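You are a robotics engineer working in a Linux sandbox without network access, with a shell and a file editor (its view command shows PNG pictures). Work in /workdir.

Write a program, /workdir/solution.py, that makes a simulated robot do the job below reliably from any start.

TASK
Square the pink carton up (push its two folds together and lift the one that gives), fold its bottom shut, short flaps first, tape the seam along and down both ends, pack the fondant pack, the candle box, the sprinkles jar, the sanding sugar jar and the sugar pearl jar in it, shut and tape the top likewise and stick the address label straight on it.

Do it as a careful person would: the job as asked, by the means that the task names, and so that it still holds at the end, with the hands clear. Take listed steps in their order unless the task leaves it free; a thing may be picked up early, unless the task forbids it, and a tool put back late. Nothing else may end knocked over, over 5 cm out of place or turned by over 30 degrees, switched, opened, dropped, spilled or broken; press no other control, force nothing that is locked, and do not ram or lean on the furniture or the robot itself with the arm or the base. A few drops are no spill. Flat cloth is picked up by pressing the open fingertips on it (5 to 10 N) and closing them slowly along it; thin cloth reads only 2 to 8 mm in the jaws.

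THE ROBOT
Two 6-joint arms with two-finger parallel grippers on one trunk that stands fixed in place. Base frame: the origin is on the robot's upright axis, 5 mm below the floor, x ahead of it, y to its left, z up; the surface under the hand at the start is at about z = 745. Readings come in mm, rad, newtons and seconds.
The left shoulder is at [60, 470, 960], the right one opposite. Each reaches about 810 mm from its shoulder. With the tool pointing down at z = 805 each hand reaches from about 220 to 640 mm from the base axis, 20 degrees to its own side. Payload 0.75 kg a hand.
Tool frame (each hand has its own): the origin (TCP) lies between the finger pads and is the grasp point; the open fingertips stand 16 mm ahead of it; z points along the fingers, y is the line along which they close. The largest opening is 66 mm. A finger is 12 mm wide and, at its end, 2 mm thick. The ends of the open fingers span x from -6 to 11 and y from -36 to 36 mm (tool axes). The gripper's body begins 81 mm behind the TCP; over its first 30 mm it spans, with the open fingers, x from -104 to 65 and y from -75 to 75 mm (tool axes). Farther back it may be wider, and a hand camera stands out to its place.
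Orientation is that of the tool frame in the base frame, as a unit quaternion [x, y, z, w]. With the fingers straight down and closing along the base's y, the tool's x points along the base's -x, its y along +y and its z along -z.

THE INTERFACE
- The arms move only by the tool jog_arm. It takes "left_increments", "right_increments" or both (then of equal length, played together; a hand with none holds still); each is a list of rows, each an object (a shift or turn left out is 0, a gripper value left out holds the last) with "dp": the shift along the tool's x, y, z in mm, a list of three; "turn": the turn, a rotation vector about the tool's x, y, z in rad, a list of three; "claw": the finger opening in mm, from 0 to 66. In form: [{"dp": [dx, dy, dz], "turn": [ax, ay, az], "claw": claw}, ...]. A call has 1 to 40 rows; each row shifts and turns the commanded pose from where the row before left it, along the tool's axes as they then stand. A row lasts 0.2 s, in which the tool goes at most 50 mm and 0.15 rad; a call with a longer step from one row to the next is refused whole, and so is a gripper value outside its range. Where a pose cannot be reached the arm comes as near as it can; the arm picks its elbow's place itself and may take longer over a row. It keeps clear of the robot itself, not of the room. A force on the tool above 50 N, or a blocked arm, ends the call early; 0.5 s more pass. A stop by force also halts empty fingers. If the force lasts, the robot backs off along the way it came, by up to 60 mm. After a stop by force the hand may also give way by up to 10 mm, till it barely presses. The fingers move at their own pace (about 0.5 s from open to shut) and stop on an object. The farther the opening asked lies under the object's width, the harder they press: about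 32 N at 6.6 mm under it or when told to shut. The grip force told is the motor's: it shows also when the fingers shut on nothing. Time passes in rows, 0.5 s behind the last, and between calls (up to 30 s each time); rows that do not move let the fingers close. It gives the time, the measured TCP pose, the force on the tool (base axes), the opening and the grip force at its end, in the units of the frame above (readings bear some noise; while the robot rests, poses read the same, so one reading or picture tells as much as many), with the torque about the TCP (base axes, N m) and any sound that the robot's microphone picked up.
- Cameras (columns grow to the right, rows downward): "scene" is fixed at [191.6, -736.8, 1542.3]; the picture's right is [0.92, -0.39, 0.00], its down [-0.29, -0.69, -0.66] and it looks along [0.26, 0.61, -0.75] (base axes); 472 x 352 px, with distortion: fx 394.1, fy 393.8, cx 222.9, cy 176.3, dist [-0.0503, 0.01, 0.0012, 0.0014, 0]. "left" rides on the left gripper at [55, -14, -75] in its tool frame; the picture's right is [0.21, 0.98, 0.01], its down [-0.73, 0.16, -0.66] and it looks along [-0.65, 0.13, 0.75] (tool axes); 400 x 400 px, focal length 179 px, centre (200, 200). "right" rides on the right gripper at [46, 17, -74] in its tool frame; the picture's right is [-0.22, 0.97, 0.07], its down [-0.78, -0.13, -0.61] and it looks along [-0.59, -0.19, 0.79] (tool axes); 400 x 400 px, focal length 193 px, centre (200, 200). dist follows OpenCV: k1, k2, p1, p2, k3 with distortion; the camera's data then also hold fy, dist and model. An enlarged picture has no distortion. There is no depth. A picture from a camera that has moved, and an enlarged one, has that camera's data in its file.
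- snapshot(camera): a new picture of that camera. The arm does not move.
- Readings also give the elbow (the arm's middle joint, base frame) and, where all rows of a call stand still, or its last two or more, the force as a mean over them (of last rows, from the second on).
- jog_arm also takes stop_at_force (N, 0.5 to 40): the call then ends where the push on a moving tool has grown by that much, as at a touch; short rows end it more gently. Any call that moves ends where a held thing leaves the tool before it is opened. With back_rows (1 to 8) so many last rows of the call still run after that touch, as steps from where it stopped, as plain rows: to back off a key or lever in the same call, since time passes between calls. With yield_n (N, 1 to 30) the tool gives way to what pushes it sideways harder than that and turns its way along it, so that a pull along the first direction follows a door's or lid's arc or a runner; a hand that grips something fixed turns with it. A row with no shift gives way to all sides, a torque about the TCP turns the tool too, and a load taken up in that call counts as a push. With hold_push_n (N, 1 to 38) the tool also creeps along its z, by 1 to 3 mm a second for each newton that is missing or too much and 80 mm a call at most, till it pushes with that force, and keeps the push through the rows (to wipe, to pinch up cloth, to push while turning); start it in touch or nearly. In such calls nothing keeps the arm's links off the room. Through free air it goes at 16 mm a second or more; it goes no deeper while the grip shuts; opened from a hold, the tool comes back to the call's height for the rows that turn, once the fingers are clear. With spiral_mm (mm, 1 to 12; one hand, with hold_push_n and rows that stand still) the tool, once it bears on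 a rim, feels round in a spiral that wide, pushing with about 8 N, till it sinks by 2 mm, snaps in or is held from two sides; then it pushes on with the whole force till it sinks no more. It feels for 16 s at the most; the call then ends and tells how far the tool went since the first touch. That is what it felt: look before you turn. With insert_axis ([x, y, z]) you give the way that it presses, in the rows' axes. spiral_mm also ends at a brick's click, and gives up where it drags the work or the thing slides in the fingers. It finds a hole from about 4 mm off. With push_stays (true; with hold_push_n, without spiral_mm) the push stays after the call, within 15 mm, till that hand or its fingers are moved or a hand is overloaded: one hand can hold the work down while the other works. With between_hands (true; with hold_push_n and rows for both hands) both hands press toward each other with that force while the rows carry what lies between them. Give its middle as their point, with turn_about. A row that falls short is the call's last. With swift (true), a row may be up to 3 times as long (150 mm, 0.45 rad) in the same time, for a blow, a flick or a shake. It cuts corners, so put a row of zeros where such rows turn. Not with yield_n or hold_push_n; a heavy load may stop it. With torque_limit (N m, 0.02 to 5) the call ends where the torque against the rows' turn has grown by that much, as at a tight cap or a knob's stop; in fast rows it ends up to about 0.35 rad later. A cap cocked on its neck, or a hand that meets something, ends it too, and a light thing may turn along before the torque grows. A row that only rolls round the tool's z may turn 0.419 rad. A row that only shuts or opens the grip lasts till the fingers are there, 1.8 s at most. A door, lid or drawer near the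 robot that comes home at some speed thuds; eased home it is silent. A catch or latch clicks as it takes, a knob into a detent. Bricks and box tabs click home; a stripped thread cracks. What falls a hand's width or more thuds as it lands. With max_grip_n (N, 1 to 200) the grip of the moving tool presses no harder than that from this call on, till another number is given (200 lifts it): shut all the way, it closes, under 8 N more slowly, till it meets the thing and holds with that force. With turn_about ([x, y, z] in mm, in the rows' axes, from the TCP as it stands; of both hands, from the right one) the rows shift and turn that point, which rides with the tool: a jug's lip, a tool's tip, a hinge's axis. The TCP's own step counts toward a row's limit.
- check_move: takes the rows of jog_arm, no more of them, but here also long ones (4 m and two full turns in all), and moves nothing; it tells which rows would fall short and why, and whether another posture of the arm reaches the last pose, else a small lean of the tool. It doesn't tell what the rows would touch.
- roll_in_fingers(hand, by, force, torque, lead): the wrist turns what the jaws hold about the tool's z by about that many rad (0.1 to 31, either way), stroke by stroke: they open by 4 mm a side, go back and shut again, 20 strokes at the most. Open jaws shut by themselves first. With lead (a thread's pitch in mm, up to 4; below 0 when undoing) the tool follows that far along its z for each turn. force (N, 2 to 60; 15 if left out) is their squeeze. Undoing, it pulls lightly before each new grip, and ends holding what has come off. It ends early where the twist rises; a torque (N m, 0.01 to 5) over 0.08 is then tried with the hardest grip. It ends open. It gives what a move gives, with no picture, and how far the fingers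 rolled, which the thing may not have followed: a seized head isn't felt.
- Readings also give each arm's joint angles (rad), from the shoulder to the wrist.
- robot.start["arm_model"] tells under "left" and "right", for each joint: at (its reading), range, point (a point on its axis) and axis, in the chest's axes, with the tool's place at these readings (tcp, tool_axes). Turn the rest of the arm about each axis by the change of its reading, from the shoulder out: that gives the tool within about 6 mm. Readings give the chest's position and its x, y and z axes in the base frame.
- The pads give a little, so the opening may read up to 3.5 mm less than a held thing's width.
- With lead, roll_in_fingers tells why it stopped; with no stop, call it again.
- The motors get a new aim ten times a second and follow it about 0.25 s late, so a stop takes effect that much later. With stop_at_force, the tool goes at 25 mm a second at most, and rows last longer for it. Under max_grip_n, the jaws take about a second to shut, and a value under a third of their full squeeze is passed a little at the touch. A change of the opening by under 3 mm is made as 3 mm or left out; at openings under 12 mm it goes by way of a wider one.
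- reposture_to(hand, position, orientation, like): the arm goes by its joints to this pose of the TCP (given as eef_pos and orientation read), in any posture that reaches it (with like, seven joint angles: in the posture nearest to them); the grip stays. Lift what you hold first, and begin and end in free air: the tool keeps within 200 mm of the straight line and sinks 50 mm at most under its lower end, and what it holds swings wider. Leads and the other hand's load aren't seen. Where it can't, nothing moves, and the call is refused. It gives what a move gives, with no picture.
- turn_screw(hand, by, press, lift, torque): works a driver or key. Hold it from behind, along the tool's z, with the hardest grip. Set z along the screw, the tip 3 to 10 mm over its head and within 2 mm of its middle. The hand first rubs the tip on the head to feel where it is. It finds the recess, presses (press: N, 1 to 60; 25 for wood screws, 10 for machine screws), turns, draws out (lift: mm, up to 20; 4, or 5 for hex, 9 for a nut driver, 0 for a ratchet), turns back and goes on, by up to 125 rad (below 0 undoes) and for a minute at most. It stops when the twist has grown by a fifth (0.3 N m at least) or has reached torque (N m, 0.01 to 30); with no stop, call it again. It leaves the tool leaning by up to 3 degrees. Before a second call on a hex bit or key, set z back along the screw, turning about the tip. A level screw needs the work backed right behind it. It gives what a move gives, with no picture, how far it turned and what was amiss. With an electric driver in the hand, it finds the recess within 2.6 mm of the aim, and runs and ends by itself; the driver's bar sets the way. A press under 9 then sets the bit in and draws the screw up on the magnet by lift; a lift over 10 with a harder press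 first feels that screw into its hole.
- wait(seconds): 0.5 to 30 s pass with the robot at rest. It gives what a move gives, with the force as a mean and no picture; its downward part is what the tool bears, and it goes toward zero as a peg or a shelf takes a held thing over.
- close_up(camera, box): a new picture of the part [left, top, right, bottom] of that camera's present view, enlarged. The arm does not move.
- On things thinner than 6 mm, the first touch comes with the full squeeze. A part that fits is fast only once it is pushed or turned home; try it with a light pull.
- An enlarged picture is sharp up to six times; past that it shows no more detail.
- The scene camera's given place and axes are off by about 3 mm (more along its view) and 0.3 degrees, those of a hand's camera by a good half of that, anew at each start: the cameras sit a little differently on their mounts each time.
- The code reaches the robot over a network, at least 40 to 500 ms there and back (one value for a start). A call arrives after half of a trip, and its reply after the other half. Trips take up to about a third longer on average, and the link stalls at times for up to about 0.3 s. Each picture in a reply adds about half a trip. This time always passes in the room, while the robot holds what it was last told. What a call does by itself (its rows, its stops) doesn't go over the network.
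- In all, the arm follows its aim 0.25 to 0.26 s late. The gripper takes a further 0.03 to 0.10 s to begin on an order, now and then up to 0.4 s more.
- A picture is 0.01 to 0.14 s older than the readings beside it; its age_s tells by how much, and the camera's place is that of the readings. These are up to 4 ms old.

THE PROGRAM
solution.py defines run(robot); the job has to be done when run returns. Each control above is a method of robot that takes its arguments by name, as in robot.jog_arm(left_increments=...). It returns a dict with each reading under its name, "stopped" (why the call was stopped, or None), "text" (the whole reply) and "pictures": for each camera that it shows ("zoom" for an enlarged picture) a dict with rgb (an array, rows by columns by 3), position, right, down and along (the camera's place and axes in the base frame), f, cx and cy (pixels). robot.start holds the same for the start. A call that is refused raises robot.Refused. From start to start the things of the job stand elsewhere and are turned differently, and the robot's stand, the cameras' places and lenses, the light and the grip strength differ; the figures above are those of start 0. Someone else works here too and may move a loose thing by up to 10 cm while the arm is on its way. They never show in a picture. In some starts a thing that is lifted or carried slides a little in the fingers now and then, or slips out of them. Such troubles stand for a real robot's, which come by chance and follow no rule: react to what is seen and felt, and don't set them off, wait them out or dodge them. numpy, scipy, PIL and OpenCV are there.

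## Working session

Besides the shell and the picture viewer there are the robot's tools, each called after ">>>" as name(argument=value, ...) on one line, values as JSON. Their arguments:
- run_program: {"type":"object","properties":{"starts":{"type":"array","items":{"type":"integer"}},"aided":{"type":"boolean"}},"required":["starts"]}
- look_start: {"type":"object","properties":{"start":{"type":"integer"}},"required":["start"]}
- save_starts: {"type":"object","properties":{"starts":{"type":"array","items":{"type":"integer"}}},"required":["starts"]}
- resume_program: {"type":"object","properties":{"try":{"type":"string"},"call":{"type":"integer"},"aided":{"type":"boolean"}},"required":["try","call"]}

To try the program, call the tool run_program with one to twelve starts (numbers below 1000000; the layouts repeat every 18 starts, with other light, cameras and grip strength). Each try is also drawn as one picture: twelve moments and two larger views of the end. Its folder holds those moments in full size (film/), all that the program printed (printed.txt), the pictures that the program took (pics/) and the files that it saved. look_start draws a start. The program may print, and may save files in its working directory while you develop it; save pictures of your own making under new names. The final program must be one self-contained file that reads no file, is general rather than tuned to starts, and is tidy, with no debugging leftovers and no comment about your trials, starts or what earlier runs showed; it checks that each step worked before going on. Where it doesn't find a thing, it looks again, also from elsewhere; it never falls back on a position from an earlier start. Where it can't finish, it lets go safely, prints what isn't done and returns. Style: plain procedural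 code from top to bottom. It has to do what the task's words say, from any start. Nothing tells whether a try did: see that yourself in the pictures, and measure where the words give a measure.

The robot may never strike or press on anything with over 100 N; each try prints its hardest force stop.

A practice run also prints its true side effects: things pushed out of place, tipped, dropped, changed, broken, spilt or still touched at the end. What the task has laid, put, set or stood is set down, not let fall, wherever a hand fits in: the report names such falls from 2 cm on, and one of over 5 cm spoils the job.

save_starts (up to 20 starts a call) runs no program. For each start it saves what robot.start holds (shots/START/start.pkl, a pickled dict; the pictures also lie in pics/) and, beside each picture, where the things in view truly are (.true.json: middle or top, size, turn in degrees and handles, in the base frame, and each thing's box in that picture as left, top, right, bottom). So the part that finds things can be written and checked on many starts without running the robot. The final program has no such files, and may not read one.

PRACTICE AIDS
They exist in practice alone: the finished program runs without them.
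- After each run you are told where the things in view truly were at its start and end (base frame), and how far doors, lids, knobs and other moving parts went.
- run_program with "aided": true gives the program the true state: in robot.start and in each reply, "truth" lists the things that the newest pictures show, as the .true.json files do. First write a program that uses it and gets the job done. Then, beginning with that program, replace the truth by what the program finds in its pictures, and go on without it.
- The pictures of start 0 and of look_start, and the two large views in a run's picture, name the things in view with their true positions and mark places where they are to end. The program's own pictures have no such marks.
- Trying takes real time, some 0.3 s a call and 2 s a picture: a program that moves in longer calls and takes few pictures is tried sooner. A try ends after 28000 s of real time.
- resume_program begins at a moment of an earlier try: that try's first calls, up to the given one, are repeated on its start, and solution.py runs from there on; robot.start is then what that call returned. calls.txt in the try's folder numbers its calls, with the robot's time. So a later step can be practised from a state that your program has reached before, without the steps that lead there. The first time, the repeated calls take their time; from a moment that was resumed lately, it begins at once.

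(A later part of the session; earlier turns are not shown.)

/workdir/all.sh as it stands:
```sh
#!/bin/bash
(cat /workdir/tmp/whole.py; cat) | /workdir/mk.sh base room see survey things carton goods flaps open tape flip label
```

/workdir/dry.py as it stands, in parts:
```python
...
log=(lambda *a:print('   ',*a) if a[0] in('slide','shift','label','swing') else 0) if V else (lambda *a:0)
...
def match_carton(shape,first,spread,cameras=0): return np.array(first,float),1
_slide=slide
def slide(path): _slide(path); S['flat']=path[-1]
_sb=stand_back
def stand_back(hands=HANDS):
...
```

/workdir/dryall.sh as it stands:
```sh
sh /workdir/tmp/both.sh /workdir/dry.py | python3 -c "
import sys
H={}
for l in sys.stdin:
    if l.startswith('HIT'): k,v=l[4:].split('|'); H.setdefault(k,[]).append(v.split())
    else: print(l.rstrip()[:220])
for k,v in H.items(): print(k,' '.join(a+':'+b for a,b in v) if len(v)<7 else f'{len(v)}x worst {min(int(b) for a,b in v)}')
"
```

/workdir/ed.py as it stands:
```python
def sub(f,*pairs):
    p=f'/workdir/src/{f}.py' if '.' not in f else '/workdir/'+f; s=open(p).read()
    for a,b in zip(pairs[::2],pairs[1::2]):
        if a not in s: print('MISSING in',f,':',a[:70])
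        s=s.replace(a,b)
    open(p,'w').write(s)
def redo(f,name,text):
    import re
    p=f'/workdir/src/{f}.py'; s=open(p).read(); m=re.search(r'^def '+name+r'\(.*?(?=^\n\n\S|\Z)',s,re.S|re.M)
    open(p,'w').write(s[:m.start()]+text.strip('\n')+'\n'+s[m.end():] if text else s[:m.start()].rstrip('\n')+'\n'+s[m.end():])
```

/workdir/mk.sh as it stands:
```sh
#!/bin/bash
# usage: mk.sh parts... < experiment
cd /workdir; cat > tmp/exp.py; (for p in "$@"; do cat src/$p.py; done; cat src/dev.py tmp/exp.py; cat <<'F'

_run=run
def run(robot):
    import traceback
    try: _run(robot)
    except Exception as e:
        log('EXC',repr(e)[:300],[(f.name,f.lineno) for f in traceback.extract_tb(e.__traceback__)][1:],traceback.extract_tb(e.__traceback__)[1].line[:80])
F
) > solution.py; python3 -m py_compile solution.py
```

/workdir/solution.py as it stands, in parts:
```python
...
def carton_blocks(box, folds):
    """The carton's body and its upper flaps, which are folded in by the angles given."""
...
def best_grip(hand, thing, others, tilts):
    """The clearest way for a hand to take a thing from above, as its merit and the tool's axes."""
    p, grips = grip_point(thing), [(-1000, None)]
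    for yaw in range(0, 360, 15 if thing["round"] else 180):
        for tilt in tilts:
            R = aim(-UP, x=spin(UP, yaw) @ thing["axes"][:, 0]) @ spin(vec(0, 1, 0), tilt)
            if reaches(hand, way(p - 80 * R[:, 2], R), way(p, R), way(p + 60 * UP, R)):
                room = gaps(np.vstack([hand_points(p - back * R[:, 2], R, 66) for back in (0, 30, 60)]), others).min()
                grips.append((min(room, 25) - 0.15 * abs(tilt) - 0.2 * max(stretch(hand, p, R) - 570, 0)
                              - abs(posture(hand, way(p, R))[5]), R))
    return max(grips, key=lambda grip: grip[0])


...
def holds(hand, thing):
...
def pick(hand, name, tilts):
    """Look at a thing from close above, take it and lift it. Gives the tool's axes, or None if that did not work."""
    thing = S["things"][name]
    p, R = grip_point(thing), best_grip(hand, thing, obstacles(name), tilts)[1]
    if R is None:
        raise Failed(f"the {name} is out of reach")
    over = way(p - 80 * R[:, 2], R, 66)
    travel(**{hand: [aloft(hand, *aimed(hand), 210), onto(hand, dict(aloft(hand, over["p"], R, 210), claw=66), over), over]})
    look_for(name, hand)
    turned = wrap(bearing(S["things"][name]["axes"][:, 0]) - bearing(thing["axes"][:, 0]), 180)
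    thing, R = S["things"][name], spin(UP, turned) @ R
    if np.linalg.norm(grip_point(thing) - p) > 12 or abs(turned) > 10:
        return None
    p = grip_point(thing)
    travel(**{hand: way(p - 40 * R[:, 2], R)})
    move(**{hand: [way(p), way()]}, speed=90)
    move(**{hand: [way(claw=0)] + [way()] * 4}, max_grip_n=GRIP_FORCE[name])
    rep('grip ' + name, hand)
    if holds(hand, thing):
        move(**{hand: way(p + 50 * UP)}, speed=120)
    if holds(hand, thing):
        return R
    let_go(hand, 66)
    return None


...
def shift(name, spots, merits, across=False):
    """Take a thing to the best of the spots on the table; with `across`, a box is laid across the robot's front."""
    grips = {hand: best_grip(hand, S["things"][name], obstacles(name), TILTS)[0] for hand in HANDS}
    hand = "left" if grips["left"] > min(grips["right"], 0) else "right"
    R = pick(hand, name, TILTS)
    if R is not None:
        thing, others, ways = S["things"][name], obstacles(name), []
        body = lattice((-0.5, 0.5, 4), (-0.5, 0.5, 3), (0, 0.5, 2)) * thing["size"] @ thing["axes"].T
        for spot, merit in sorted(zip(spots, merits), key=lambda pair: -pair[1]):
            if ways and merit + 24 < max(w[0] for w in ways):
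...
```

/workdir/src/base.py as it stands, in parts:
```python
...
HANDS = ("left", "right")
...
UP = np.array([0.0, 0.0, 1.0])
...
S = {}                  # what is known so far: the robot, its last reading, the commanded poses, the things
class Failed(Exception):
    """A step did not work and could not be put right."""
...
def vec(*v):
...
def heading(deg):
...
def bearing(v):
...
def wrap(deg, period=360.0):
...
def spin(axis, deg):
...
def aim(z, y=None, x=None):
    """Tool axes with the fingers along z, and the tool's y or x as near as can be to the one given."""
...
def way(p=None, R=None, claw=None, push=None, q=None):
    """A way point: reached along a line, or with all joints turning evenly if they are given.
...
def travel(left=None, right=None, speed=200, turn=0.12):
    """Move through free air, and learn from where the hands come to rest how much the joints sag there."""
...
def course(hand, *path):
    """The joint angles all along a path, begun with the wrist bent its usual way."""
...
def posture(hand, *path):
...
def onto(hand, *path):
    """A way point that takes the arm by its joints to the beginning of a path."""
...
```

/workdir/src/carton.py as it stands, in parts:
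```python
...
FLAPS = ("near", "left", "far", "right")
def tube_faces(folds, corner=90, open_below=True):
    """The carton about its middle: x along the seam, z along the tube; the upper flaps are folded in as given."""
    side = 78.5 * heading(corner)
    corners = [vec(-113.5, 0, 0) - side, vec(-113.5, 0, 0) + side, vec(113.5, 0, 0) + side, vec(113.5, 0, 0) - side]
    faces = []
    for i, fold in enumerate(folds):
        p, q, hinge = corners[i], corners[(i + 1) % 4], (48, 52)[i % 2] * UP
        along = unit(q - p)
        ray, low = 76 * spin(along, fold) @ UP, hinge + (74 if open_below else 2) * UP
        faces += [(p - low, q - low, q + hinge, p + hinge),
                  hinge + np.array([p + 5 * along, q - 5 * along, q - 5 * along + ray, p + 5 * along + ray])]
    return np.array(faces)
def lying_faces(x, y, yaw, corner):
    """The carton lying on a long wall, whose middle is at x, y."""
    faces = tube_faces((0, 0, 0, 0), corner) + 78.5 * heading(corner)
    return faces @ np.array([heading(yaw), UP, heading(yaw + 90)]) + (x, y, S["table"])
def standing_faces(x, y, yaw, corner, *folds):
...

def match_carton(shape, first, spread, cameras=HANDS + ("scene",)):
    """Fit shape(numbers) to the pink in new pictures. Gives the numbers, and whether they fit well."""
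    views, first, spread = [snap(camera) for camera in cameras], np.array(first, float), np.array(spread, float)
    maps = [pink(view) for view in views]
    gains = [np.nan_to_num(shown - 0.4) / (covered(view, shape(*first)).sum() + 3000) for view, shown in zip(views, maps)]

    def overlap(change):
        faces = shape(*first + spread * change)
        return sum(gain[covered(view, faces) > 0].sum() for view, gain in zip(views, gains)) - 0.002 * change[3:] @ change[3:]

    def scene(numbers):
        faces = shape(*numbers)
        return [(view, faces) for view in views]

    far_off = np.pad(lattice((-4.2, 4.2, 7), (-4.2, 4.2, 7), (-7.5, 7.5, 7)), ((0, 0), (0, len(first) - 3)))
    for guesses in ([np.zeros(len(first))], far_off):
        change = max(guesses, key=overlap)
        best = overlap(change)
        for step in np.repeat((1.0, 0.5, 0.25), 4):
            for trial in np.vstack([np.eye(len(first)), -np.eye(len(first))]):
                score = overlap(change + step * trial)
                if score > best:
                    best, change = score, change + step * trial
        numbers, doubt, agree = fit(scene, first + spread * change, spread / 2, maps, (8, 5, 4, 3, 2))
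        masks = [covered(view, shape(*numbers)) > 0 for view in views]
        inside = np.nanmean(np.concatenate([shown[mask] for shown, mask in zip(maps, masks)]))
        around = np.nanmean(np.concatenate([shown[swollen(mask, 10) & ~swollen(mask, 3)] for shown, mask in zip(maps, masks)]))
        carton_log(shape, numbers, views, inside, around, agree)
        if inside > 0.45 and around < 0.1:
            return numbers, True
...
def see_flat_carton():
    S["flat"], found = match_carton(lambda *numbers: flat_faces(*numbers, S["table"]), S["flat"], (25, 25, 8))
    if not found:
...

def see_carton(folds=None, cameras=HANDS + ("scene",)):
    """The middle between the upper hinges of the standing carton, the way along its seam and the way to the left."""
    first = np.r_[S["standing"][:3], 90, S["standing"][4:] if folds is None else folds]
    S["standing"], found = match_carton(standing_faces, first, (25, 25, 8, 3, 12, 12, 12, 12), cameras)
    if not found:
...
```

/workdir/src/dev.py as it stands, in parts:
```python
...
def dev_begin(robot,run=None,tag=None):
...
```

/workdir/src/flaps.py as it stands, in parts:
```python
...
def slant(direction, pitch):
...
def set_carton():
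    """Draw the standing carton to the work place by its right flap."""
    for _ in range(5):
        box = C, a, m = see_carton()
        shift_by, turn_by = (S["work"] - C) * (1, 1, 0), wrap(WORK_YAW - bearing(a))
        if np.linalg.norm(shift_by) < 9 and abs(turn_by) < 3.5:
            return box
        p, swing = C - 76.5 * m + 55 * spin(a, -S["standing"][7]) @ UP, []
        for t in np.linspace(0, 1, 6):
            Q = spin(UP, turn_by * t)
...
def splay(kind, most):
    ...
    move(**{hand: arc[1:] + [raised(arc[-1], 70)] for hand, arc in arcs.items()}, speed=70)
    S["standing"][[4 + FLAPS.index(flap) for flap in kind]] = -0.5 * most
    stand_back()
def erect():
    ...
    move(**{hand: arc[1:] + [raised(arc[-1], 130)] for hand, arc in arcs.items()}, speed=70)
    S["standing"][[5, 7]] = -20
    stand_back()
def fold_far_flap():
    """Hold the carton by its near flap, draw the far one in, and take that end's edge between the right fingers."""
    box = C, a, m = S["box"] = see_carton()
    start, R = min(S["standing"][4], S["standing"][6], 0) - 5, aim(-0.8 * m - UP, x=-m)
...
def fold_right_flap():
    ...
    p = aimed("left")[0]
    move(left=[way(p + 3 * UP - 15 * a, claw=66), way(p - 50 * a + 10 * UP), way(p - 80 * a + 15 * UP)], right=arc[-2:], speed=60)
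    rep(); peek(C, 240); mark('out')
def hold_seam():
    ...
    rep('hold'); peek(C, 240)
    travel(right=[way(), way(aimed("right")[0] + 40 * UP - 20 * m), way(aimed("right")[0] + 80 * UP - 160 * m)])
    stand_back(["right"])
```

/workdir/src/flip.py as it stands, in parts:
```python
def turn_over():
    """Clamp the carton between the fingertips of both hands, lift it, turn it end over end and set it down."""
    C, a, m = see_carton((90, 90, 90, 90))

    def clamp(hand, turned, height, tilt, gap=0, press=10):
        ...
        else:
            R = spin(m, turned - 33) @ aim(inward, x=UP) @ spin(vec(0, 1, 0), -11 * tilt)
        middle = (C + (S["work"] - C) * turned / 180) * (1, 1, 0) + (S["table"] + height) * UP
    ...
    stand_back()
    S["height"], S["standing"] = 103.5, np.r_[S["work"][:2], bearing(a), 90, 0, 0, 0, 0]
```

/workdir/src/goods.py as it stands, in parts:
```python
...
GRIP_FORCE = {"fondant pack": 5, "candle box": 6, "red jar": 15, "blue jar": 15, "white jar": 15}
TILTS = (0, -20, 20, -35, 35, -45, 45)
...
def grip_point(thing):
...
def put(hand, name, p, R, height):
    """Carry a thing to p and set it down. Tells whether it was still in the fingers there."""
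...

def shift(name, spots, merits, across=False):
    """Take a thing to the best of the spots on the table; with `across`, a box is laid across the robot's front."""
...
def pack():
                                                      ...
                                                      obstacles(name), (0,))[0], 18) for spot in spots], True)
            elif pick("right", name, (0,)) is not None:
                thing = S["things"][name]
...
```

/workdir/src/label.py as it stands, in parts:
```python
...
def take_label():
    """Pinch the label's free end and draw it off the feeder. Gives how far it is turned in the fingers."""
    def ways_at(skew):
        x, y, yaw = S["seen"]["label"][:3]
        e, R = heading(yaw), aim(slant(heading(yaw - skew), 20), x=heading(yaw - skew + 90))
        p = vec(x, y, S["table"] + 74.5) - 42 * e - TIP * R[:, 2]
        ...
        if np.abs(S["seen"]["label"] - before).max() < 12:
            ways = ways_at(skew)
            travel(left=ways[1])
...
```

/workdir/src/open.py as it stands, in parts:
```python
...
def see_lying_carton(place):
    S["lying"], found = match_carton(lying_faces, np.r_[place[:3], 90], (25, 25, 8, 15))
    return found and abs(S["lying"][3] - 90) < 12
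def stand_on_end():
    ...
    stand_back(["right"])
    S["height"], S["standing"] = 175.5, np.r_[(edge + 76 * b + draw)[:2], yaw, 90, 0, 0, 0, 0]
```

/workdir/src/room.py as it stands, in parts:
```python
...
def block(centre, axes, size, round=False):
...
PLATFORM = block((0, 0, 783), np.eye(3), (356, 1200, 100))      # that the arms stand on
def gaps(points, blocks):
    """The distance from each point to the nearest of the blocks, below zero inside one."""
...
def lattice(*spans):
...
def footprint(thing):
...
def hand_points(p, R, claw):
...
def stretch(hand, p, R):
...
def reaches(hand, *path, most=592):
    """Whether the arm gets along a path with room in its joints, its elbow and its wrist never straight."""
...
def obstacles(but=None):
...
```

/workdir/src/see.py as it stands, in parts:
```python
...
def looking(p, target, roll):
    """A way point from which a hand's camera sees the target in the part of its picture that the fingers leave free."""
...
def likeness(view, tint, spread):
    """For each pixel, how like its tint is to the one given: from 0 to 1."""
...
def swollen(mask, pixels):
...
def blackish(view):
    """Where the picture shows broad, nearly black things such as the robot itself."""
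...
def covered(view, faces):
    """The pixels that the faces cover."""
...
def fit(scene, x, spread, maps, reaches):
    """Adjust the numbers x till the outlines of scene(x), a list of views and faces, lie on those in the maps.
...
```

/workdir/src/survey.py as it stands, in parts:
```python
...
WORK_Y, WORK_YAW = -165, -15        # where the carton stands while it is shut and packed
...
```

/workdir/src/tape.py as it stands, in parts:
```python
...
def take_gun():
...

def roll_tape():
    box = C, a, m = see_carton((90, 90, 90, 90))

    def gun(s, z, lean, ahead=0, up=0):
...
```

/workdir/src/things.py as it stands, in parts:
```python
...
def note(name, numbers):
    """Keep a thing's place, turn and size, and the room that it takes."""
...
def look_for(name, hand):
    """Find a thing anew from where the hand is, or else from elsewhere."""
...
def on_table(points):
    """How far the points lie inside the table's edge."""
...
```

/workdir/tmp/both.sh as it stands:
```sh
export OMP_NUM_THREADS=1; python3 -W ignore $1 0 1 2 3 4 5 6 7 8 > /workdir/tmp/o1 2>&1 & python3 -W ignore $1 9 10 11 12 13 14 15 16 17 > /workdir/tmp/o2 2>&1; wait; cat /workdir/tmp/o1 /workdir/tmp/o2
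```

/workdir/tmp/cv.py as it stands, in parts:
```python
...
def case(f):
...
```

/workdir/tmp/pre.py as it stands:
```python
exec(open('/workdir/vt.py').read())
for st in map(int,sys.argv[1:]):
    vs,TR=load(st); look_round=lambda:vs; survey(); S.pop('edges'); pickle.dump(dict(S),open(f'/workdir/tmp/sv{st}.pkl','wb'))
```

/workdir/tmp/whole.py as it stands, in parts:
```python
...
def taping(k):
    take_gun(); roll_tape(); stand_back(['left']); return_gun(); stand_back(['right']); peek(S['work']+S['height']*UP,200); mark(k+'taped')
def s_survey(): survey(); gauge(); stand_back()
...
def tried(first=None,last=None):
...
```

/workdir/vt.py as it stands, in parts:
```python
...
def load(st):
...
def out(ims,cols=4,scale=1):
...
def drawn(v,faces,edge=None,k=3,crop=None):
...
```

View /workdir/tmp/a.png

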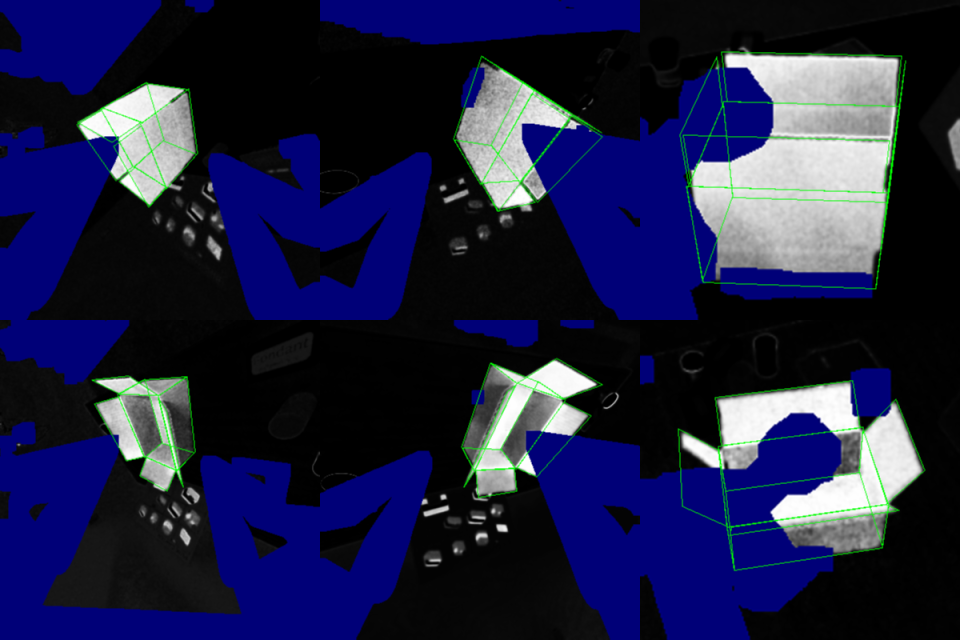

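```bash
cd /workdir && python3 - <<'E'
from ed import *
sub('carton','78.5 * heading(corner)\n    corners = [vec(-113.5, 0, 0) - side, vec(-113.5, 0, 0) + side, vec(113.5, 0, 0) + side, vec(113.5, 0, 0) - side]',
'76.7 * heading(corner)\n    corners = [vec(-111.7, 0, 0) - side, vec(-111.7, 0, 0) + side, vec(111.7, 0, 0) + side, vec(111.7, 0, 0) - side]',
'76 * spin(along, fold) @ UP, hinge + (74 if open_below else 2) * UP','74 * spin(along, fold) @ UP, hinge + (73 if open_below else 1) * UP',
'p + 5 * along, q - 5 * along, q - 5 * along + ray, p + 5 * along + ray','p + 4 * along, q - 4 * along, q - 4 * along + ray, p + 4 * along + ray',
'tube_faces((0, 0, 0, 0), corner) + 78.5 * heading(corner)','tube_faces((0, 0, 0, 0), corner) + 78.2 * heading(corner)',
'np.vstack([np.eye(len(first)), -np.eye(len(first))])','np.vstack([np.eye(len(first))[:4], -np.eye(len(first))[:4]])',
'def see_carton(folds=None, cameras=HANDS + ("scene",)):','def see_carton(cameras=HANDS + ("scene",)):',
'S["standing"][4:] if folds is None else folds]','S["folds"]]')
sub('open','S["height"], S["standing"] = 175.5, np.r_[(edge + 76 * b + draw)[:2], yaw, 90, 0, 0, 0, 0]','S.update(height=175.5, standing=np.r_[(edge + 76 * b + draw)[:2], yaw], folds=np.zeros(4))')
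sub('flip','S["height"], S["standing"] = 103.5, np.r_[S["work"][:2], bearing(a), 90, 0, 0, 0, 0]','S.update(height=103, standing=np.r_[S["work"][:2], bearing(a)], folds=np.zeros(4))','see_carton((90, 90, 90, 90))','see_carton()')
sub('tape','see_carton((90, 90, 90, 90))','see_carton()'); sub('label','see_carton((90, 90, 90, 90))','see_carton()')
sub('flaps','S["standing"][[4 + FLAPS.index(flap) for flap in kind]] = -0.5 * most','S["folds"][[FLAPS.index(flap) for flap in kind]] = -0.5 * most','S["standing"][[5, 7]] = -20','S["folds"][[1, 3]] = -20',
'''- 160 * m)])
''','''- 160 * m)])
    S["folds"][:] = 90
''')
E
cat > tmp/cv2.py <<'E'
exec(open('/workdir/tmp/cv.py').read())
R={}
def carton_log(shape,n,views,i,o,ag): R['q']=i,o
for sp in eval(sys.argv[1]):
  def pink(view): return np.where(blackish(view), np.nan, likeness(view, S["pink"][view["camera"]]+sp[2:], sp[:2]))
  E=[];rng=np.random.default_rng(0)
  for f in sorted(glob.glob('/workdir/runs/075_start*/v0*.pkl')):
    name,n,views,t=case(f)
    if t is None or abs(t[3]-90)>9 or abs(t[8]-S['height'])>4 or '0241' in f: continue
    snap=lambda c:[v for v in views if v['camera']==c][0]
    n,ok=match_carton(standing_faces,np.r_[t[:3]+rng.normal(size=3)*(10,10,4),90,t[4:8]+(t[4:8]<-10)*rng.normal(size=4)*4],(25,25,8,5,8,8,8,8))
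    E.append(np.r_[n-t[:8],100*vec(*R['q'])])
  E=np.array(E); print(sp,len(E)); print(E.mean(0),E.min(0),E.max(0),sep='\n')
E
python3 -W ignore tmp/cv2.py "[(.12,.08,0,0),(.18,.08,.05,0)]"
```

```text
Traceback (most recent call last):
  File "/workdir/tmp/cv2.py", line 1, in <module>
    exec(open('/workdir/tmp/cv.py').read())
    ~~~~^^^^^^^^^^^^^^^^^^^^^^^^^^^^^^^^^^^
  File "<string>", line 1, in <module>
  File "<string>", line 3, in <module>
  File "<string>", line 3, in <module>
  File "/workdir/tmp/cv2.py", line 8, in <module>
    name,n,views,t=case(f)
                   ~~~~^^^
  File "<string>", line 6, in case
  File "<string>", line 7, in with_tints
AttributeError: module 'cv2' has no attribute 'GaussianBlur' (consider renaming '/workdir/tmp/cv2.py' if it has the same name as a library you intended to import)
```

```bash
cd /workdir && mv tmp/cv2.py tmp/cvt.py && rm -rf tmp/__pycache__ && python3 -W ignore tmp/cvt.py "[(.12,.08,0,0),(.18,.08,.05,0)]"
```

```text
(0.12, 0.08, 0, 0) 25
[-0.   1.  -0.5  0.1 -0.6  0.  -1.  -1.6 70.5  4.3]
[ -1.6  -1.8 -10.7  -1.6  -3.7  -1.2  -6.1  -4.   55.4   0.9]
[ 8.4  7.9  1.4  2.3  2.1  2.2  0.4  1.1 84.6 19.3]
(0.18, 0.08, 0.05, 0) 25
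[ 0.1  0.9 -0.4  0.1 -0.7  0.2 -1.  -1.6 82.8  6.2]
[ -1.7  -1.2 -10.6  -1.7  -3.9  -1.4  -6.   -4.2  67.    1.8]
[ 8.4  7.7  0.8  0.9  2.3  3.3  0.4  0.6 91.2 25.3]
```

```bash
cd /workdir && python3 - <<'E'
from ed import *
sub('see','''def pink(view):
    return np.where(blackish(view), np.nan, likeness(view, S["pink"][view["camera"]], (0.12, 0.08)))''','''def pink(view, shade=0.0):
    """How pink each pixel is; card that stands in its own shade looks redder by `shade`."""
    return np.where(blackish(view), np.nan, likeness(view, S["pink"][view["camera"]] + (shade, 0), (0.12 + shade, 0.08)))''')
sub('carton','maps = [pink(view) for view in views]','maps = [pink(view, 0.05) for view in views]','(25, 25, 8, 3, 12, 12, 12, 12)','(25, 25, 8, 5, 8, 8, 8, 8)')
sub('tmp/cvt.py','def pink(view)','def pink2(view)',"    E.append(","    if not ok: print(f,t,n,R); continue\n    E.append(")
E
python3 -W ignore tmp/cvt.py "[0]"; sed -i 's/^for st in/restate=lambda h:0\nfor st in/' tmp/pre.py;  ./all.sh <<'E'
def run(robot):
    dev_begin(robot); tried()
E
sh dryall.sh
```

```text
/workdir/runs/075_start0/v0203.pkl [ 412.6 -164.4  -14.6   89.9    0.1  -54.3   -0.   -45.7  101.9] [ 412.1 -164.1  -14.5   90.2   -2.1  -53.7    0.1  -47.2] {'q': (np.float32(0.74199307), np.float32(0.14515497))}
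/workdir/runs/075_start0/v0210.pkl [ 412.1 -162.   -12.6   89.9  -44.   -54.1  -37.9  -45.5  101.9] [ 411.7 -163.   -12.1   89.2  -44.2  -51.6  -39.8  -46.3] {'q': (np.float32(0.74283016), np.float32(0.1283721))}
/workdir/runs/075_start0/v0227.pkl [ 412.2 -162.1  -12.7   89.9  -44.   -54.1  -37.9  -45.5  102. ] [ 412.2 -163.   -12.3   89.6  -45.   -54.6  -39.2  -47.9] {'q': (np.float32(0.72984827), np.float32(0.1367658))}
0 22
[ 0.1  0.9 -0.5  0.1 -0.6 -0.  -1.  -1.6 83.8  3.9]
[ -1.8  -1.5 -10.6  -1.7  -3.9  -1.4  -6.   -4.2  66.3   1.5]
[ 8.4  7.7  0.8  0.9  2.6  3.2  0.2  0.8 91.   9.6]
0 EXC TypeError('slide() takes 1 positional argument but 2 were given') [('lay_out', 1282)]
1 EXC TypeError('slide() takes 1 positional argument but 2 were given') [('lay_out', 1282)]
2 EXC TypeError('slide() takes 1 positional argument but 2 were given') [('lay_out', 1282)]
3 EXC TypeError('slide() takes 1 positional argument but 2 were given') [('lay_out', 1282)]
4 EXC TypeError('slide() takes 1 positional argument but 2 were given') [('lay_out', 1282)]
5 EXC TypeError('slide() takes 1 positional argument but 2 were given') [('lay_out', 1282)]
6 EXC TypeError('slide() takes 1 positional argument but 2 were given') [('lay_out', 1282)]
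7 EXC TypeError('slide() takes 1 positional argument but 2 were given') [('lay_out', 1282)]
8 EXC TypeError('slide() takes 1 positional argument but 2 were given') [('lay_out', 1282)]
9 EXC TypeError('slide() takes 1 positional argument but 2 were given') [('lay_out', 1282)]
10 EXC TypeError('slide() takes 1 positional argument but 2 were given') [('lay_out', 1282)]
11 EXC TypeError('slide() takes 1 positional argument but 2 were given') [('lay_out', 1282)]
12 EXC TypeError('slide() takes 1 positional argument but 2 were given') [('lay_out', 1282)]
13 EXC TypeError('slide() takes 1 positional argument but 2 were given') [('lay_out', 1282)]
14 EXC TypeError('slide() takes 1 positional argument but 2 were given') [('lay_out', 1282)]
15 EXC TypeError('slide() takes 1 positional argument but 2 were given') [('lay_out', 1282)]
16 EXC TypeError('slide() takes 1 positional argument but 2 were given') [('lay_out', 1282)]
17 EXC TypeError('slide() takes 1 positional argument but 2 were given') [('lay_out', 1282)]
laid:put hands  15:-9
```

```bash
cd /workdir && python3 - <<'E'
from ed import *
sub('dry.py',"def slide(path): _slide(path); S['flat']=path[-1]\n","")
sub('tmp/cvt.py',"if not ok: print(f,t,n,R); continue","if not ok or abs(n[2]-t[2])>3: print(f,t,n); I.append([drawn(dict(v,rgb=np.uint8(np.nan_to_num(pink(v,.05)[...,None]*vec(255,255,255),nan=0)+np.isnan(pink(v))[...,None]*vec(0,0,120))),standing_faces(*n),k=2 if v['camera']=='scene' else 1,crop=400) for v in views]); continue","R={}","R={};I=[]")
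open('tmp/cvt.py','a').write("if I: out(I[0]+I[-1],3,.7)\n")
E
python3 -W ignore tmp/cvt.py "[0]" | head -1; sh dryall.sh
```

```text
/workdir/runs/075_start0/v0203.pkl [ 412.6 -164.4  -14.6   89.9    0.1  -54.3   -0.   -45.7  101.9] [ 412.1 -164.1  -14.5   90.2   -2.1  -53.7    0.1  -47.2]
16 EXC Failed('the candle box is out of reach') [('pack', 1034), ('shift', 979), ('pick', 937)]
bshut:hold_seam hands  18x worst -1
tshut:hold_seam hands  17x worst -1
pack:pick l label  1:-3
tshut:fold_right_flap l platform  10x worst -7
ttape:roll_tape r leaflet  1:-7 10:-8
ttape:roll_tape r platform  9x worst -7
label:take_label l platform  1:-10 10:-20
flip:turn_over r handle  2:-11 9:-11
pack:pick l red jar  3:-13 8:-4
pack:put hands  3:-14 7:-9
label:take_label l carton  5:-6 13:-6
pack:pick l white jar  7:-3
btape:roll_tape r leaflet  10:-8
pack:pick r carton  11:-2
laid:put hands  15:-9
```

View /workdir/tmp/a.png

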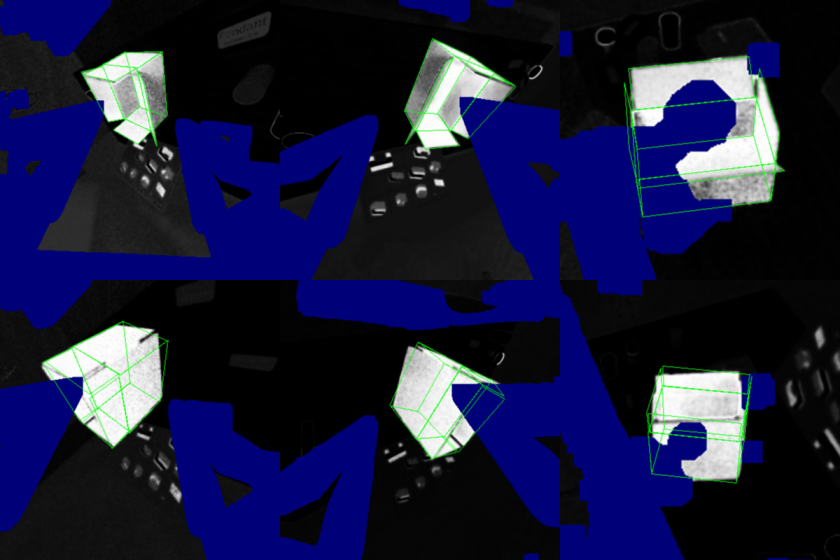

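```bash
cd /workdir && python3 - <<'E'
from ed import *
redo('carton','match_carton','''
def match_carton(shape, first, spread, cameras=HANDS + ("scene",)):
    """Fit shape(numbers) to the pink in new pictures. Gives the numbers, and whether they fit well."""
    views, first, spread = [snap(camera) for camera in cameras], np.array(first, float), np.array(spread, float)
    maps = [pink(view, 0.05) for view in views]
    gains = [np.nan_to_num(shown - 0.4) / (covered(view, shape(*first)).sum() + 3000) for view, shown in zip(views, maps)]

    def overlap(numbers):
        faces = shape(*numbers)
        return sum(gain[covered(view, faces) > 0].sum() for view, gain in zip(views, gains))

    def scene(numbers):
        faces = shape(*numbers)
        return [(view, faces) for view in views]

    nudges = np.pad(lattice((-1, 1, 3), (-1, 1, 3), (-0.6, 0.6, 3)), ((0, 0), (0, len(first) - 3)))
    for steps in ((20, 12, 8, 5), (80, 50, 35, 20, 20, 12, 12, 8, 5)):
        numbers = first
        for step in steps:
            numbers = max(numbers + step * nudges, key=overlap)
        numbers, doubt, agree = fit(scene, numbers, spread, maps, (8, 6, 4, 3, 2))
        masks = [covered(view, shape(*numbers)) > 0 for view in views]
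        inside = np.nanmean(np.concatenate([shown[mask] for shown, mask in zip(maps, masks)]))
        around = np.nanmean(np.concatenate([shown[swollen(mask, 6) & ~swollen(mask, 2)] for shown, mask in zip(maps, masks)]).round())
        carton_log(shape, numbers, views, inside, around, agree)
        if inside > 0.45 and around < 0.06:
            return numbers, True
    return numbers, False
''')
sub('carton','(25, 25, 8, 5, 8, 8, 8, 8)','(12, 12, 5, 3, 5, 5, 5, 5)','(25, 25, 8)','(12, 12, 5)'); sub('open','(25, 25, 8, 15)','(12, 12, 5, 10)')
sub('tmp/cvt.py','(25,25,8,5,8,8,8,8)','(12,12,5,3,5,5,5,5)','(10,10,4)','vec(10,10,4)*sp','print(f,t,n);','print(f[-22:],(n-t[:8])[:4],vec(*R["q"])*100);')
E
python3 -W ignore tmp/cvt.py "[1,4]"
```

```text
s/075_start0/v0203.pkl [-0.5  0.4  0.   0.3] [74.2 21.2]
s/075_start0/v0210.pkl [-0.3 -0.9  0.4 -0.4] [74.3 17.7]
s/075_start0/v0227.pkl [ 0.  -0.9  0.4 -0.4] [72.9 17.6]
/075_start12/v0137.pkl [-21.2 -16.8  15.6   4.4] [66.9 17.5]
1 21
[-0.3  0.9 -0.2  0.3 -0.7  0.1 -1.2 -1.9 83.7  1.1]
[-1.7 -1.  -2.5 -0.8 -4.8 -1.5 -6.3 -5.4 66.3  0. ]
[ 1.8  4.3  0.7  1.7  2.6  3.7  0.2  0.8 91.   2. ]
s/075_start0/v0203.pkl [-0.5  0.3  0.1  0.3] [74.2 21.1]
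s/075_start0/v0210.pkl [-0.3 -0.9  0.4 -0.4] [74.3 17.7]
s/075_start0/v0227.pkl [ 0.  -0.9  0.4 -0.3] [73.  17.5]
/075_start12/v0104.pkl [  8.3   8.2 -10.8  -1.3] [86.6  3.6]
/075_start12/v0137.pkl [ -7.7 -38.2  28.7   8.6] [75.8 19.4]
4 20
[-0.3  0.9 -0.2  0.3 -0.8  0.2 -1.2 -1.8 83.5  1.1]
[-1.6 -0.8 -1.3 -0.8 -4.7 -1.5 -6.3 -5.3 66.3  0. ]
[ 1.7  3.2  0.6  1.6  2.6  3.7  0.3  0.8 91.   2.1]
```

```bash
cd /workdir && python3 -W ignore - <<'E'
exec(open('/workdir/tmp/cv.py').read())
name,n,views,t=case('/workdir/runs/075_start0/v0203.pkl'); print(t)
out([drawn(v,standing_faces(*t[:8]),k=2,crop=400) for v in views[:2]],2)
for v in views:
    k=covered(v,standing_faces(*t[:8]))>0; print(np.nanmean(pink(v,.05)[swollen(k,6)&~swollen(k,2)].round()))
E
```

```text
[ 412.6 -164.4  -14.6   89.9    0.1  -54.3   -0.   -45.7  101.9]
0.074774384
0.2815476
0.26047358
```

View /workdir/tmp/a.png

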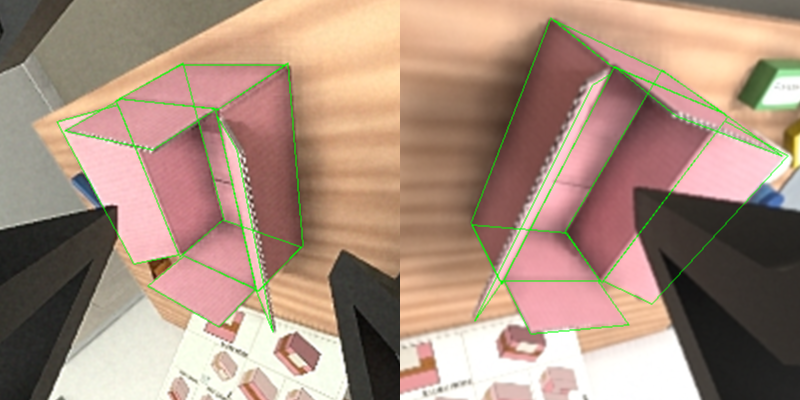

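```bash
cd /workdir && python3 - <<'E'
from ed import *
sub('carton','    faces = []\n','    faces = [] if open_below else [corners - 49 * UP]\n',
'''def see_carton(cameras=HANDS + ("scene",)):''','def see_carton():',
'''    first = np.r_[S["standing"][:3], 90''','''    travel(right=onto("right", looking(S["work"] + vec(-90, -60, S["height"] + 225), S["work"] + S["height"] * UP, 0)))
    first = np.r_[S["standing"][:3], 90''',', 5, 5, 5, 5), cameras)',', 5, 5, 5, 5))','''def match_carton(shape, first, spread, cameras=HANDS + ("scene",)):''','def match_carton(shape, first, spread):','for camera in cameras]','for camera in HANDS + ("scene",)]')
sub('tape','''def roll_tape():
    box = C, a, m = see_carton()
''','''def roll_tape(box):
    C, a, m = box
''')
sub('tmp/whole.py','take_gun(); roll_tape();','box=see_carton(); stand_back(["right"]); take_gun(); roll_tape(box);')
sub('goods','''            box = C, a, m = see_carton()
            S["carton blocks"] = carton_blocks(box, dict(zip(FLAPS, S["standing"][4:])))
            stand_back(["left"])
            if best_grip("right", S["things"][name], obstacles(name), (0,))[0] < 6:
''','''            box = C, a, m = see_carton()
            S["carton blocks"] = carton_blocks(box, dict(zip(FLAPS, S["standing"][4:])))
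            stand_back(["left"])
            if best_grip("right", S["things"][name], obstacles(name), (0,))[0] < 6:
                stand_back(["right"])
''')
E
./all.sh <<'E'
def run(robot):
    dev_begin(robot); tried()
E
sh dryall.sh; V='laid:puthands' python3 -W ignore dry.py 15 | head -12;  V='xx' python3 -W ignore dry.py 16 | head -20
```

```text
16 EXC Failed('the candle box is out of reach') [('pack', 1032), ('shift', 976), ('pick', 934)]
bshut:hold_seam hands  18x worst -1
tshut:hold_seam hands  17x worst -1
pack:pick l label  1:-3
tshut:fold_right_flap l platform  10x worst -7
ttape:roll_tape r leaflet  1:-7 10:-8
ttape:roll_tape r platform  9x worst -7
label:take_label l platform  1:-10 10:-20
flip:turn_over r handle  2:-11 9:-11
pack:pick l red jar  3:-13 8:-4
label:take_label l carton  5:-6 13:-6
pack:pick l white jar  7:-3
btape:roll_tape r leaflet  10:-8
pack:pick r carton  11:-2
laid:put hands  15:-9
    slide 40.0 38.0 [[460.0, -297.0, -107.0], [385.0, -288.0, -93.0], [409.0, -280.0, -79.0]]
    slide 40.0 38.0 [[460.0, -297.0, -107.0], [385.0, -288.0, -93.0], [409.0, -280.0, -79.0]]
    shift white jar right 12 [371.1  97.8 797.7]
laid:put hands -3 [-89. 295. 290.] [-58. 244. 191.]
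laid:put hands -9 [-89. 295. 290.] [-59. 244. 210.]
    shift blue jar right -39 [444.4  48.9 797.7]
    shift blue jar left 36 [444.4 146.7 797.7]
    slide 54.0 38.0 [[409.0, -280.0, -79.0], [409.0, -280.0, -79.0], [409.0, -280.0, -79.0]]
    swing 140.2670325686956 [ 50. 150. -60.]
    shift white jar left 36 [468.9 244.4 797.7]
    shift fondant pack left 31 [315.9  49.  765.6]
    shift candle box left 45 [315.9  49.  755.6]
    slide 47.0 16.0 [[402.0, -270.0, -95.0], [414.0, -265.0, -91.0], [425.0, -260.0, -87.0]]
    slide 47.0 16.0 [[402.0, -270.0, -95.0], [414.0, -265.0, -91.0], [425.0, -260.0, -87.0]]
    shift red jar left 38 [297.8 220.  808.7]
    shift fondant pack left 36 [420.  171.1 779.2]
    slide 59.0 16.0 [[425.0, -260.0, -87.0], [425.0, -260.0, -87.0], [425.0, -260.0, -87.0]]
    swing 151.41319492749295 [ 50.   0. -15.]
    shift fondant pack left 33 [297.4  52.9 779.2]
16 EXC Failed('the candle box is out of reach') [('pack', 1032), ('shift', 976), ('pick', 934)]
HIT bshut:hold_seam hands | 16 -1
```

```bash
cd /workdir && python3 -W ignore - <<'E'
exec(open('vt.py').read()); exec(open('src/goods.py').read())
for st in range(18):
    S.update(pickle.load(open(f'tmp/sv{st}.pkl','rb')))
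    o=[]
    for n in GRIP_FORCE:
        g=[best_grip(h,S['things'][n],obstacles(n),TILTS)[0] for h in HANDS]
        if max(g)<8: o.append(f"{n} {S['seen'][n][:3].round()} {np.round(g)} alone {best_grip('left',S['things'][n],[PLATFORM,S['things']['label']],TILTS)[0]:.0f}")
    if o: print(st,*o)
E
```

```text
1 fondant pack [350. 140. -71.] [   -1. -1000.] alone -1
3 candle box [336. 197.  86.] [  -10. -1000.] alone 24
8 fondant pack [339. -41.  86.] [-2. -2.] alone 21
14 red jar [557.  77. -90.] [    7. -1000.] alone 7
16 candle box [552.  24.  20.] [-1000 -1000] alone -1000
```

```bash
cd /workdir && python3 -W ignore - <<'E'
exec(open('vt.py').read()); exec(open('src/goods.py').read())
S.update(pickle.load(open(f'tmp/sv16.pkl','rb'))); th=S['things']['candle box']; p=grip_point(th); print(S['base'],{k:v[:2].round() for k,v in S['seen'].items()})
for h in HANDS:
  for yaw in (0,180):
    for tilt in (-55,-45,45,55):
        R = aim(-UP, x=spin(UP, yaw) @ th["axes"][:, 0]) @ spin(vec(0, 1, 0), tilt)
        if stretch(h,p,R)<620:
            try: q=course(h,way(p - 80 * R[:, 2], R), way(p, R), way(p + 60 * UP, R))[[0,-1]]
            except Failed as e: q=e
            print(h,yaw,tilt,round(stretch(h,p,R)),q if isinstance(q,Failed) else q.round(2).tolist(), hand_points(p,R,66)[42:,2].min()-S['table'])
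E
```

```text
{'left': array([9.8, 0.7, 2.1]), 'right': array([-12.3,  -2. ,  -2.1])} {'leaflet': array([ 761., -237.]), 'label': array([547., 161.]), 'gun': array([ 442., -567.]), 'fondant pack': array([430.,  39.]), 'candle box': array([552.,  24.]), 'red jar': array([323.,  -1.]), 'blue jar': array([338., 152.]), 'white jar': array([423., 272.])}
left 0 45 609 the left arm does not reach [517.  11. 806.] 11.302443106349074
left 0 55 606 the left arm does not reach [511.   9. 799.] -13.953494202230445
left 180 -55 606 the left arm does not reach [511.   9. 799.] 8.814512489935964
left 180 -45 609 the left arm does not reach [517.  11. 806.] 25.444578730080025
right 0 45 583 [[0.93, 0.87, 1.19, -0.84, 0.55, -1.95], [0.88, 1.07, 0.77, -0.6, 0.68, -2.27]] 11.302443106349074
right 0 55 567 [[0.96, 0.86, 1.35, -1.44, 0.49, -1.33], [0.9, 1.02, 0.96, -1.05, 0.51, -1.82]] -13.953494202230445
right 180 -55 567 [[0.96, 0.86, 1.35, -1.44, 0.49, 1.81], [0.9, 1.02, 0.96, -1.05, 0.51, 1.32]] 8.814512489935964
right 180 -45 583 [[0.93, 0.87, 1.19, -0.84, 0.55, 1.19], [0.88, 1.07, 0.77, -0.6, 0.68, 0.88]] 25.444578730080025
```

```bash
cd /workdir && python3 - <<'E'
from ed import *
sub('goods','''    for yaw in range(0, 360, 15 if thing["round"] else 180):
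        for tilt''','''    for yaw in range(0, 360, 15) if thing["round"] else (0, 22, -22, 180, 202, 158):
        for tilt''','''                              - abs(posture(hand, way(p, R))[5]), R))
    return max(grips''','''                              - abs(posture(hand, way(p, R))[5]) - 12 * (yaw % 15 > 0), R))
    return max(grips''',
'''    if holds(hand, thing):
        return R
''','''    if holds(hand, thing):
        note(name, np.r_[p[:2], bearing(R[:, 1]) + 90, S["seen"][name][3:]])
        return R
''','''    R = pick(hand, name, TILTS)
''','''    stand_back([other for other in HANDS if other != hand])
    R = pick(hand, name, TILTS)
''','''                stand_back(["right"])
''','',
'turned = wrap(bearing(S["things"][name]["axes"][:, 0]) - bearing(thing["axes"][:, 0]), 180)','turned = 0 if thing["round"] else wrap(bearing(S["things"][name]["axes"][:, 0]) - bearing(thing["axes"][:, 0]), 180)')
sub('flaps','way(p - 80 * a + 15 * UP)]','way(p - 75 * a + 28 * UP)]')
sub('label','''    def ways_at(skew):''','''    def ways_at(skew, pitch):''','slant(heading(yaw - skew), 20)','slant(heading(yaw - skew), pitch)',
'''    for _ in range(5):
        before = S["seen"]["label"]
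        skew = next((skew for skew in (0, 10, 20, 30) if reaches("left", *ways_at(skew))), 0)
        travel(left=onto("left", *ways_at(skew)))''','''    def merit(angles):
        ways = ways_at(*angles)
        room = min(gaps(hand_points(w["p"], w["R"], 30), carton_blocks(S["box"], {}) + [PLATFORM]).min() for w in ways)
        return 1000 * reaches("left", *ways) + 5 * min(room, 12) - abs(angles[0]) - 2 * angles[1]

    for _ in range(5):
        before, (skew, pitch) = S["seen"]["label"], max(lattice((-20, 40, 7), (20, 30, 3)), key=merit)
        log('label', skew, pitch)
        travel(left=onto("left", *ways_at(skew, pitch)))''','ways = ways_at(skew)','ways = ways_at(skew, pitch)','    C, a, m = see_carton()','    C, a, m = S["box"] = see_carton()')
E
./all.sh <<'E'
def run(robot):
    dev_begin(robot); tried()
E
sh dryall.sh; V='turn_overr handle' python3 -W ignore dry.py 2 1 10 5 13| grep -E "^flip|label"
```

```text
1 EXC Failed('the left arm does not reach [ 387. -132.  933.]') [('stick_label', 1501), ('onto', 348), ('posture', 343), ('course', 336)]
bshut:hold_seam hands  18x worst -1
tshut:hold_seam hands  18x worst -1
pack:pick l label  1:-3
ttape:roll_tape r leaflet  1:-7 10:-8
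ttape:roll_tape r platform  9x worst -7
flip:turn_over r handle  2:-11 9:-11
pack:pick l red jar  3:-13 8:-4
pack:pick l white jar  7:-3
btape:roll_tape r leaflet  10:-8
pack:pick r carton  11:-2
tshut:fold_right_flap l platform  14:0
pack:pick l carton  16:-1
pack:put l blue jar  16:-23
flip:turn_over r handle -7 [ 30. 126. 117.] [ -36. -129.  109.]
flip:turn_over r handle -11 [ 26. 113. 117.] [ -33. -116.  109.]
    label 0.0 20.0
    label 0.0 10
    label -20.0 20.0
    label -20.0 30
1 EXC Failed('the left arm does not reach [ 387. -132.  933.]') [('stick_label', 1501), ('onto', 348), ('posture', 343), ('course', 336)]
HIT pack:pick l label | 1 -3
    label 30.0 30.0
    label 30.0 0
    label 30.0 20.0
    label 30.0 0
    label 20.0 20.0
    label 20.0 0
```

```bash
cd /workdir && python3 - <<'E'
from ed import *
sub('label','lattice((-20, 40, 7)','lattice((0, 40, 5)')
sub('flip','turned - 33)','turned - 36)','-11 * tilt','-13 * tilt')
s=open('src/goods.py').read()
s=s[:s.index('def shift(')]+'''def ease(name):
    """How well each hand can take a thing where it stands."""
    return {hand: best_grip(hand, S["things"][name], obstacles(name), TILTS)[0] for hand in HANDS}


def shift(name, spots):
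    """Take a thing to the best of the spots: each is a place on the table, its merit and the turns allowed there."""
    grips = ease(name)
    hand, other = HANDS if grips["left"] > min(grips["right"], 0) else HANDS[::-1]
    stand_back([other])
    R = pick(hand, name, TILTS)
    if R is not None:
        thing, others, ways = S["things"][name], obstacles(name), []
        body = lattice((-0.5, 0.5, 4), (-0.5, 0.5, 3), (0, 0.5, 2)) * thing["size"] @ thing["axes"].T
        for spot, merit, yaws in sorted(spots, key=lambda spot: -spot[1]):
            if ways and merit + 24 < max(w[0] for w in ways):
                break
            centre = vec(spot[0], spot[1], thing["centre"][2])
            p = grip_point(dict(thing, centre=centre))
            for yaw in yaws:
                turned = yaw - bearing(thing["axes"][:, 0])
                Q = spin(UP, turned)
                if reaches(hand, way(p - 50 * Q @ R[:, 2], Q @ R), way(p + 50 * UP, Q @ R), way(p, Q @ R)):
                    room = gaps(np.vstack([centre + body @ Q.T] + [hand_points(p + up * UP, Q @ R, 60) for up in (0, 40)]), others).min()
                    ways.append((min(room, 25, 8 * room - 21) + merit - abs(posture(hand, way(p, Q @ R))[5]), p, turned))
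        merit, p, turned = max(ways, key=lambda w: w[0], default=(0, grip_point(thing), 0))
        log('shift', name, hand, round(merit), p)
        if put(hand, name, p + UP, spin(UP, turned) @ R, thing["size"][2] + 95):
            note(name, np.r_[p[:2], S["seen"][name][2] + turned, S["seen"][name][3:]])
        look_for(name, hand)
    stand_back([hand])


def free_spots(name, zones):
    """Spots on the left of the table, the better the farther they lie from the zones."""
    half, height = S["things"][name]["size"][[0, 2]] * (0.5, 1)
    places = lattice((200, 640, 19), (0, 440, 19), (S["table"] + min(height, 60), 0, 1))
    places = places[(on_table(places) > half + 10) & (gaps(places, obstacles(name)) > half + 8)]
    merits = (0.2 * np.minimum(gaps(places, zones + [handover_zone()]), 70) - 60 * (gaps(places, zones) < half + 8)
              - 0.02 * np.linalg.norm(places[:, :2] - (330, 200), axis=1))
    return [(place, merit, range(0, 360, 30)) for place, merit in zip(places, merits)]


def clear(zones, but=None):
    """Take the goods that stand in the zones to the side."""
    for _ in range(10):
        names = [name for name in GRIP_FORCE if name in S["things"] and name != but and gaps(footprint(S["things"][name]), zones).min() < 0]
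        if not names:
            return
        name = max(names, key=lambda name: max(ease(name).values()))
        shift(name, free_spots(name, zones))
    raise Failed("no room could be made on the table")


def handover_zone():
    """Where the left hand sets the goods down for the right one."""
    return block(S["work"] + spin(UP, WORK_YAW) @ vec(-160, 180, 0), spin(UP, WORK_YAW), (100, 90, 200))


def hand_over(name, box):
    """Bring a thing to where the right hand can take it from straight above."""
    C, a, m = box
    thing, zones = S["things"][name], [handover_zone()]
    if max(ease(name).values()) < 3:
        zones.append(dict(thing, size=thing["size"] + (40, 110, 0)))
    clear(zones, name)
    places = C + lattice((-200, -125, 6), (150, 195, 4), (thing["centre"][2] - C[2], 0, 1)) @ np.array([a, m, UP])
    yaws = WORK_YAW + 90 + np.arange(0, 360, 30 if thing["round"] else 180)
    merits = [best_grip("right", dict(thing, centre=place, axes=spin(UP, yaws[0])), obstacles(name), (0,))[0] for place in places]
    shift(name, [(place, 20 + 2 * min(merit, 18), yaws) for place, merit, inside in zip(places, merits, on_table(places)) if inside > 28]
          + free_spots(name, [thing]))


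def pack():
    floor = 8
    for name in GRIP_FORCE:
        for _ in range(8):
            box = C, a, m = see_carton()
            S["carton blocks"] = carton_blocks(box, dict(zip(FLAPS, S["standing"][4:])))
            stand_back(["left"])
            if best_grip("right", S["things"][name], obstacles(name), (0,))[0] < 6:
                hand_over(name, box)
'''+s[s.index('            elif pick("right"'):]
open('src/goods.py','w').write(s)
E
./all.sh <<'E'
def run(robot):
    dev_begin(robot); tried()
E
sh dryall.sh
```

```text
bshut:hold_seam hands  18x worst -1
tshut:hold_seam hands  18x worst -1
pack:pick l label  1:-3
ttape:roll_tape r leaflet  1:-7 10:-8
ttape:roll_tape r platform  9x worst -7
label:take_label l platform  1:-1
flip:turn_over r handle  2:-12 9:-4
pack:pick l red jar  3:-6
pack:pick l white jar  7:-3
btape:roll_tape r leaflet  10:-8
pack:pick r carton  11:-2
tshut:fold_right_flap l platform  14:0
pack:pick l carton  16:-1
pack:put l label  16:-33
```

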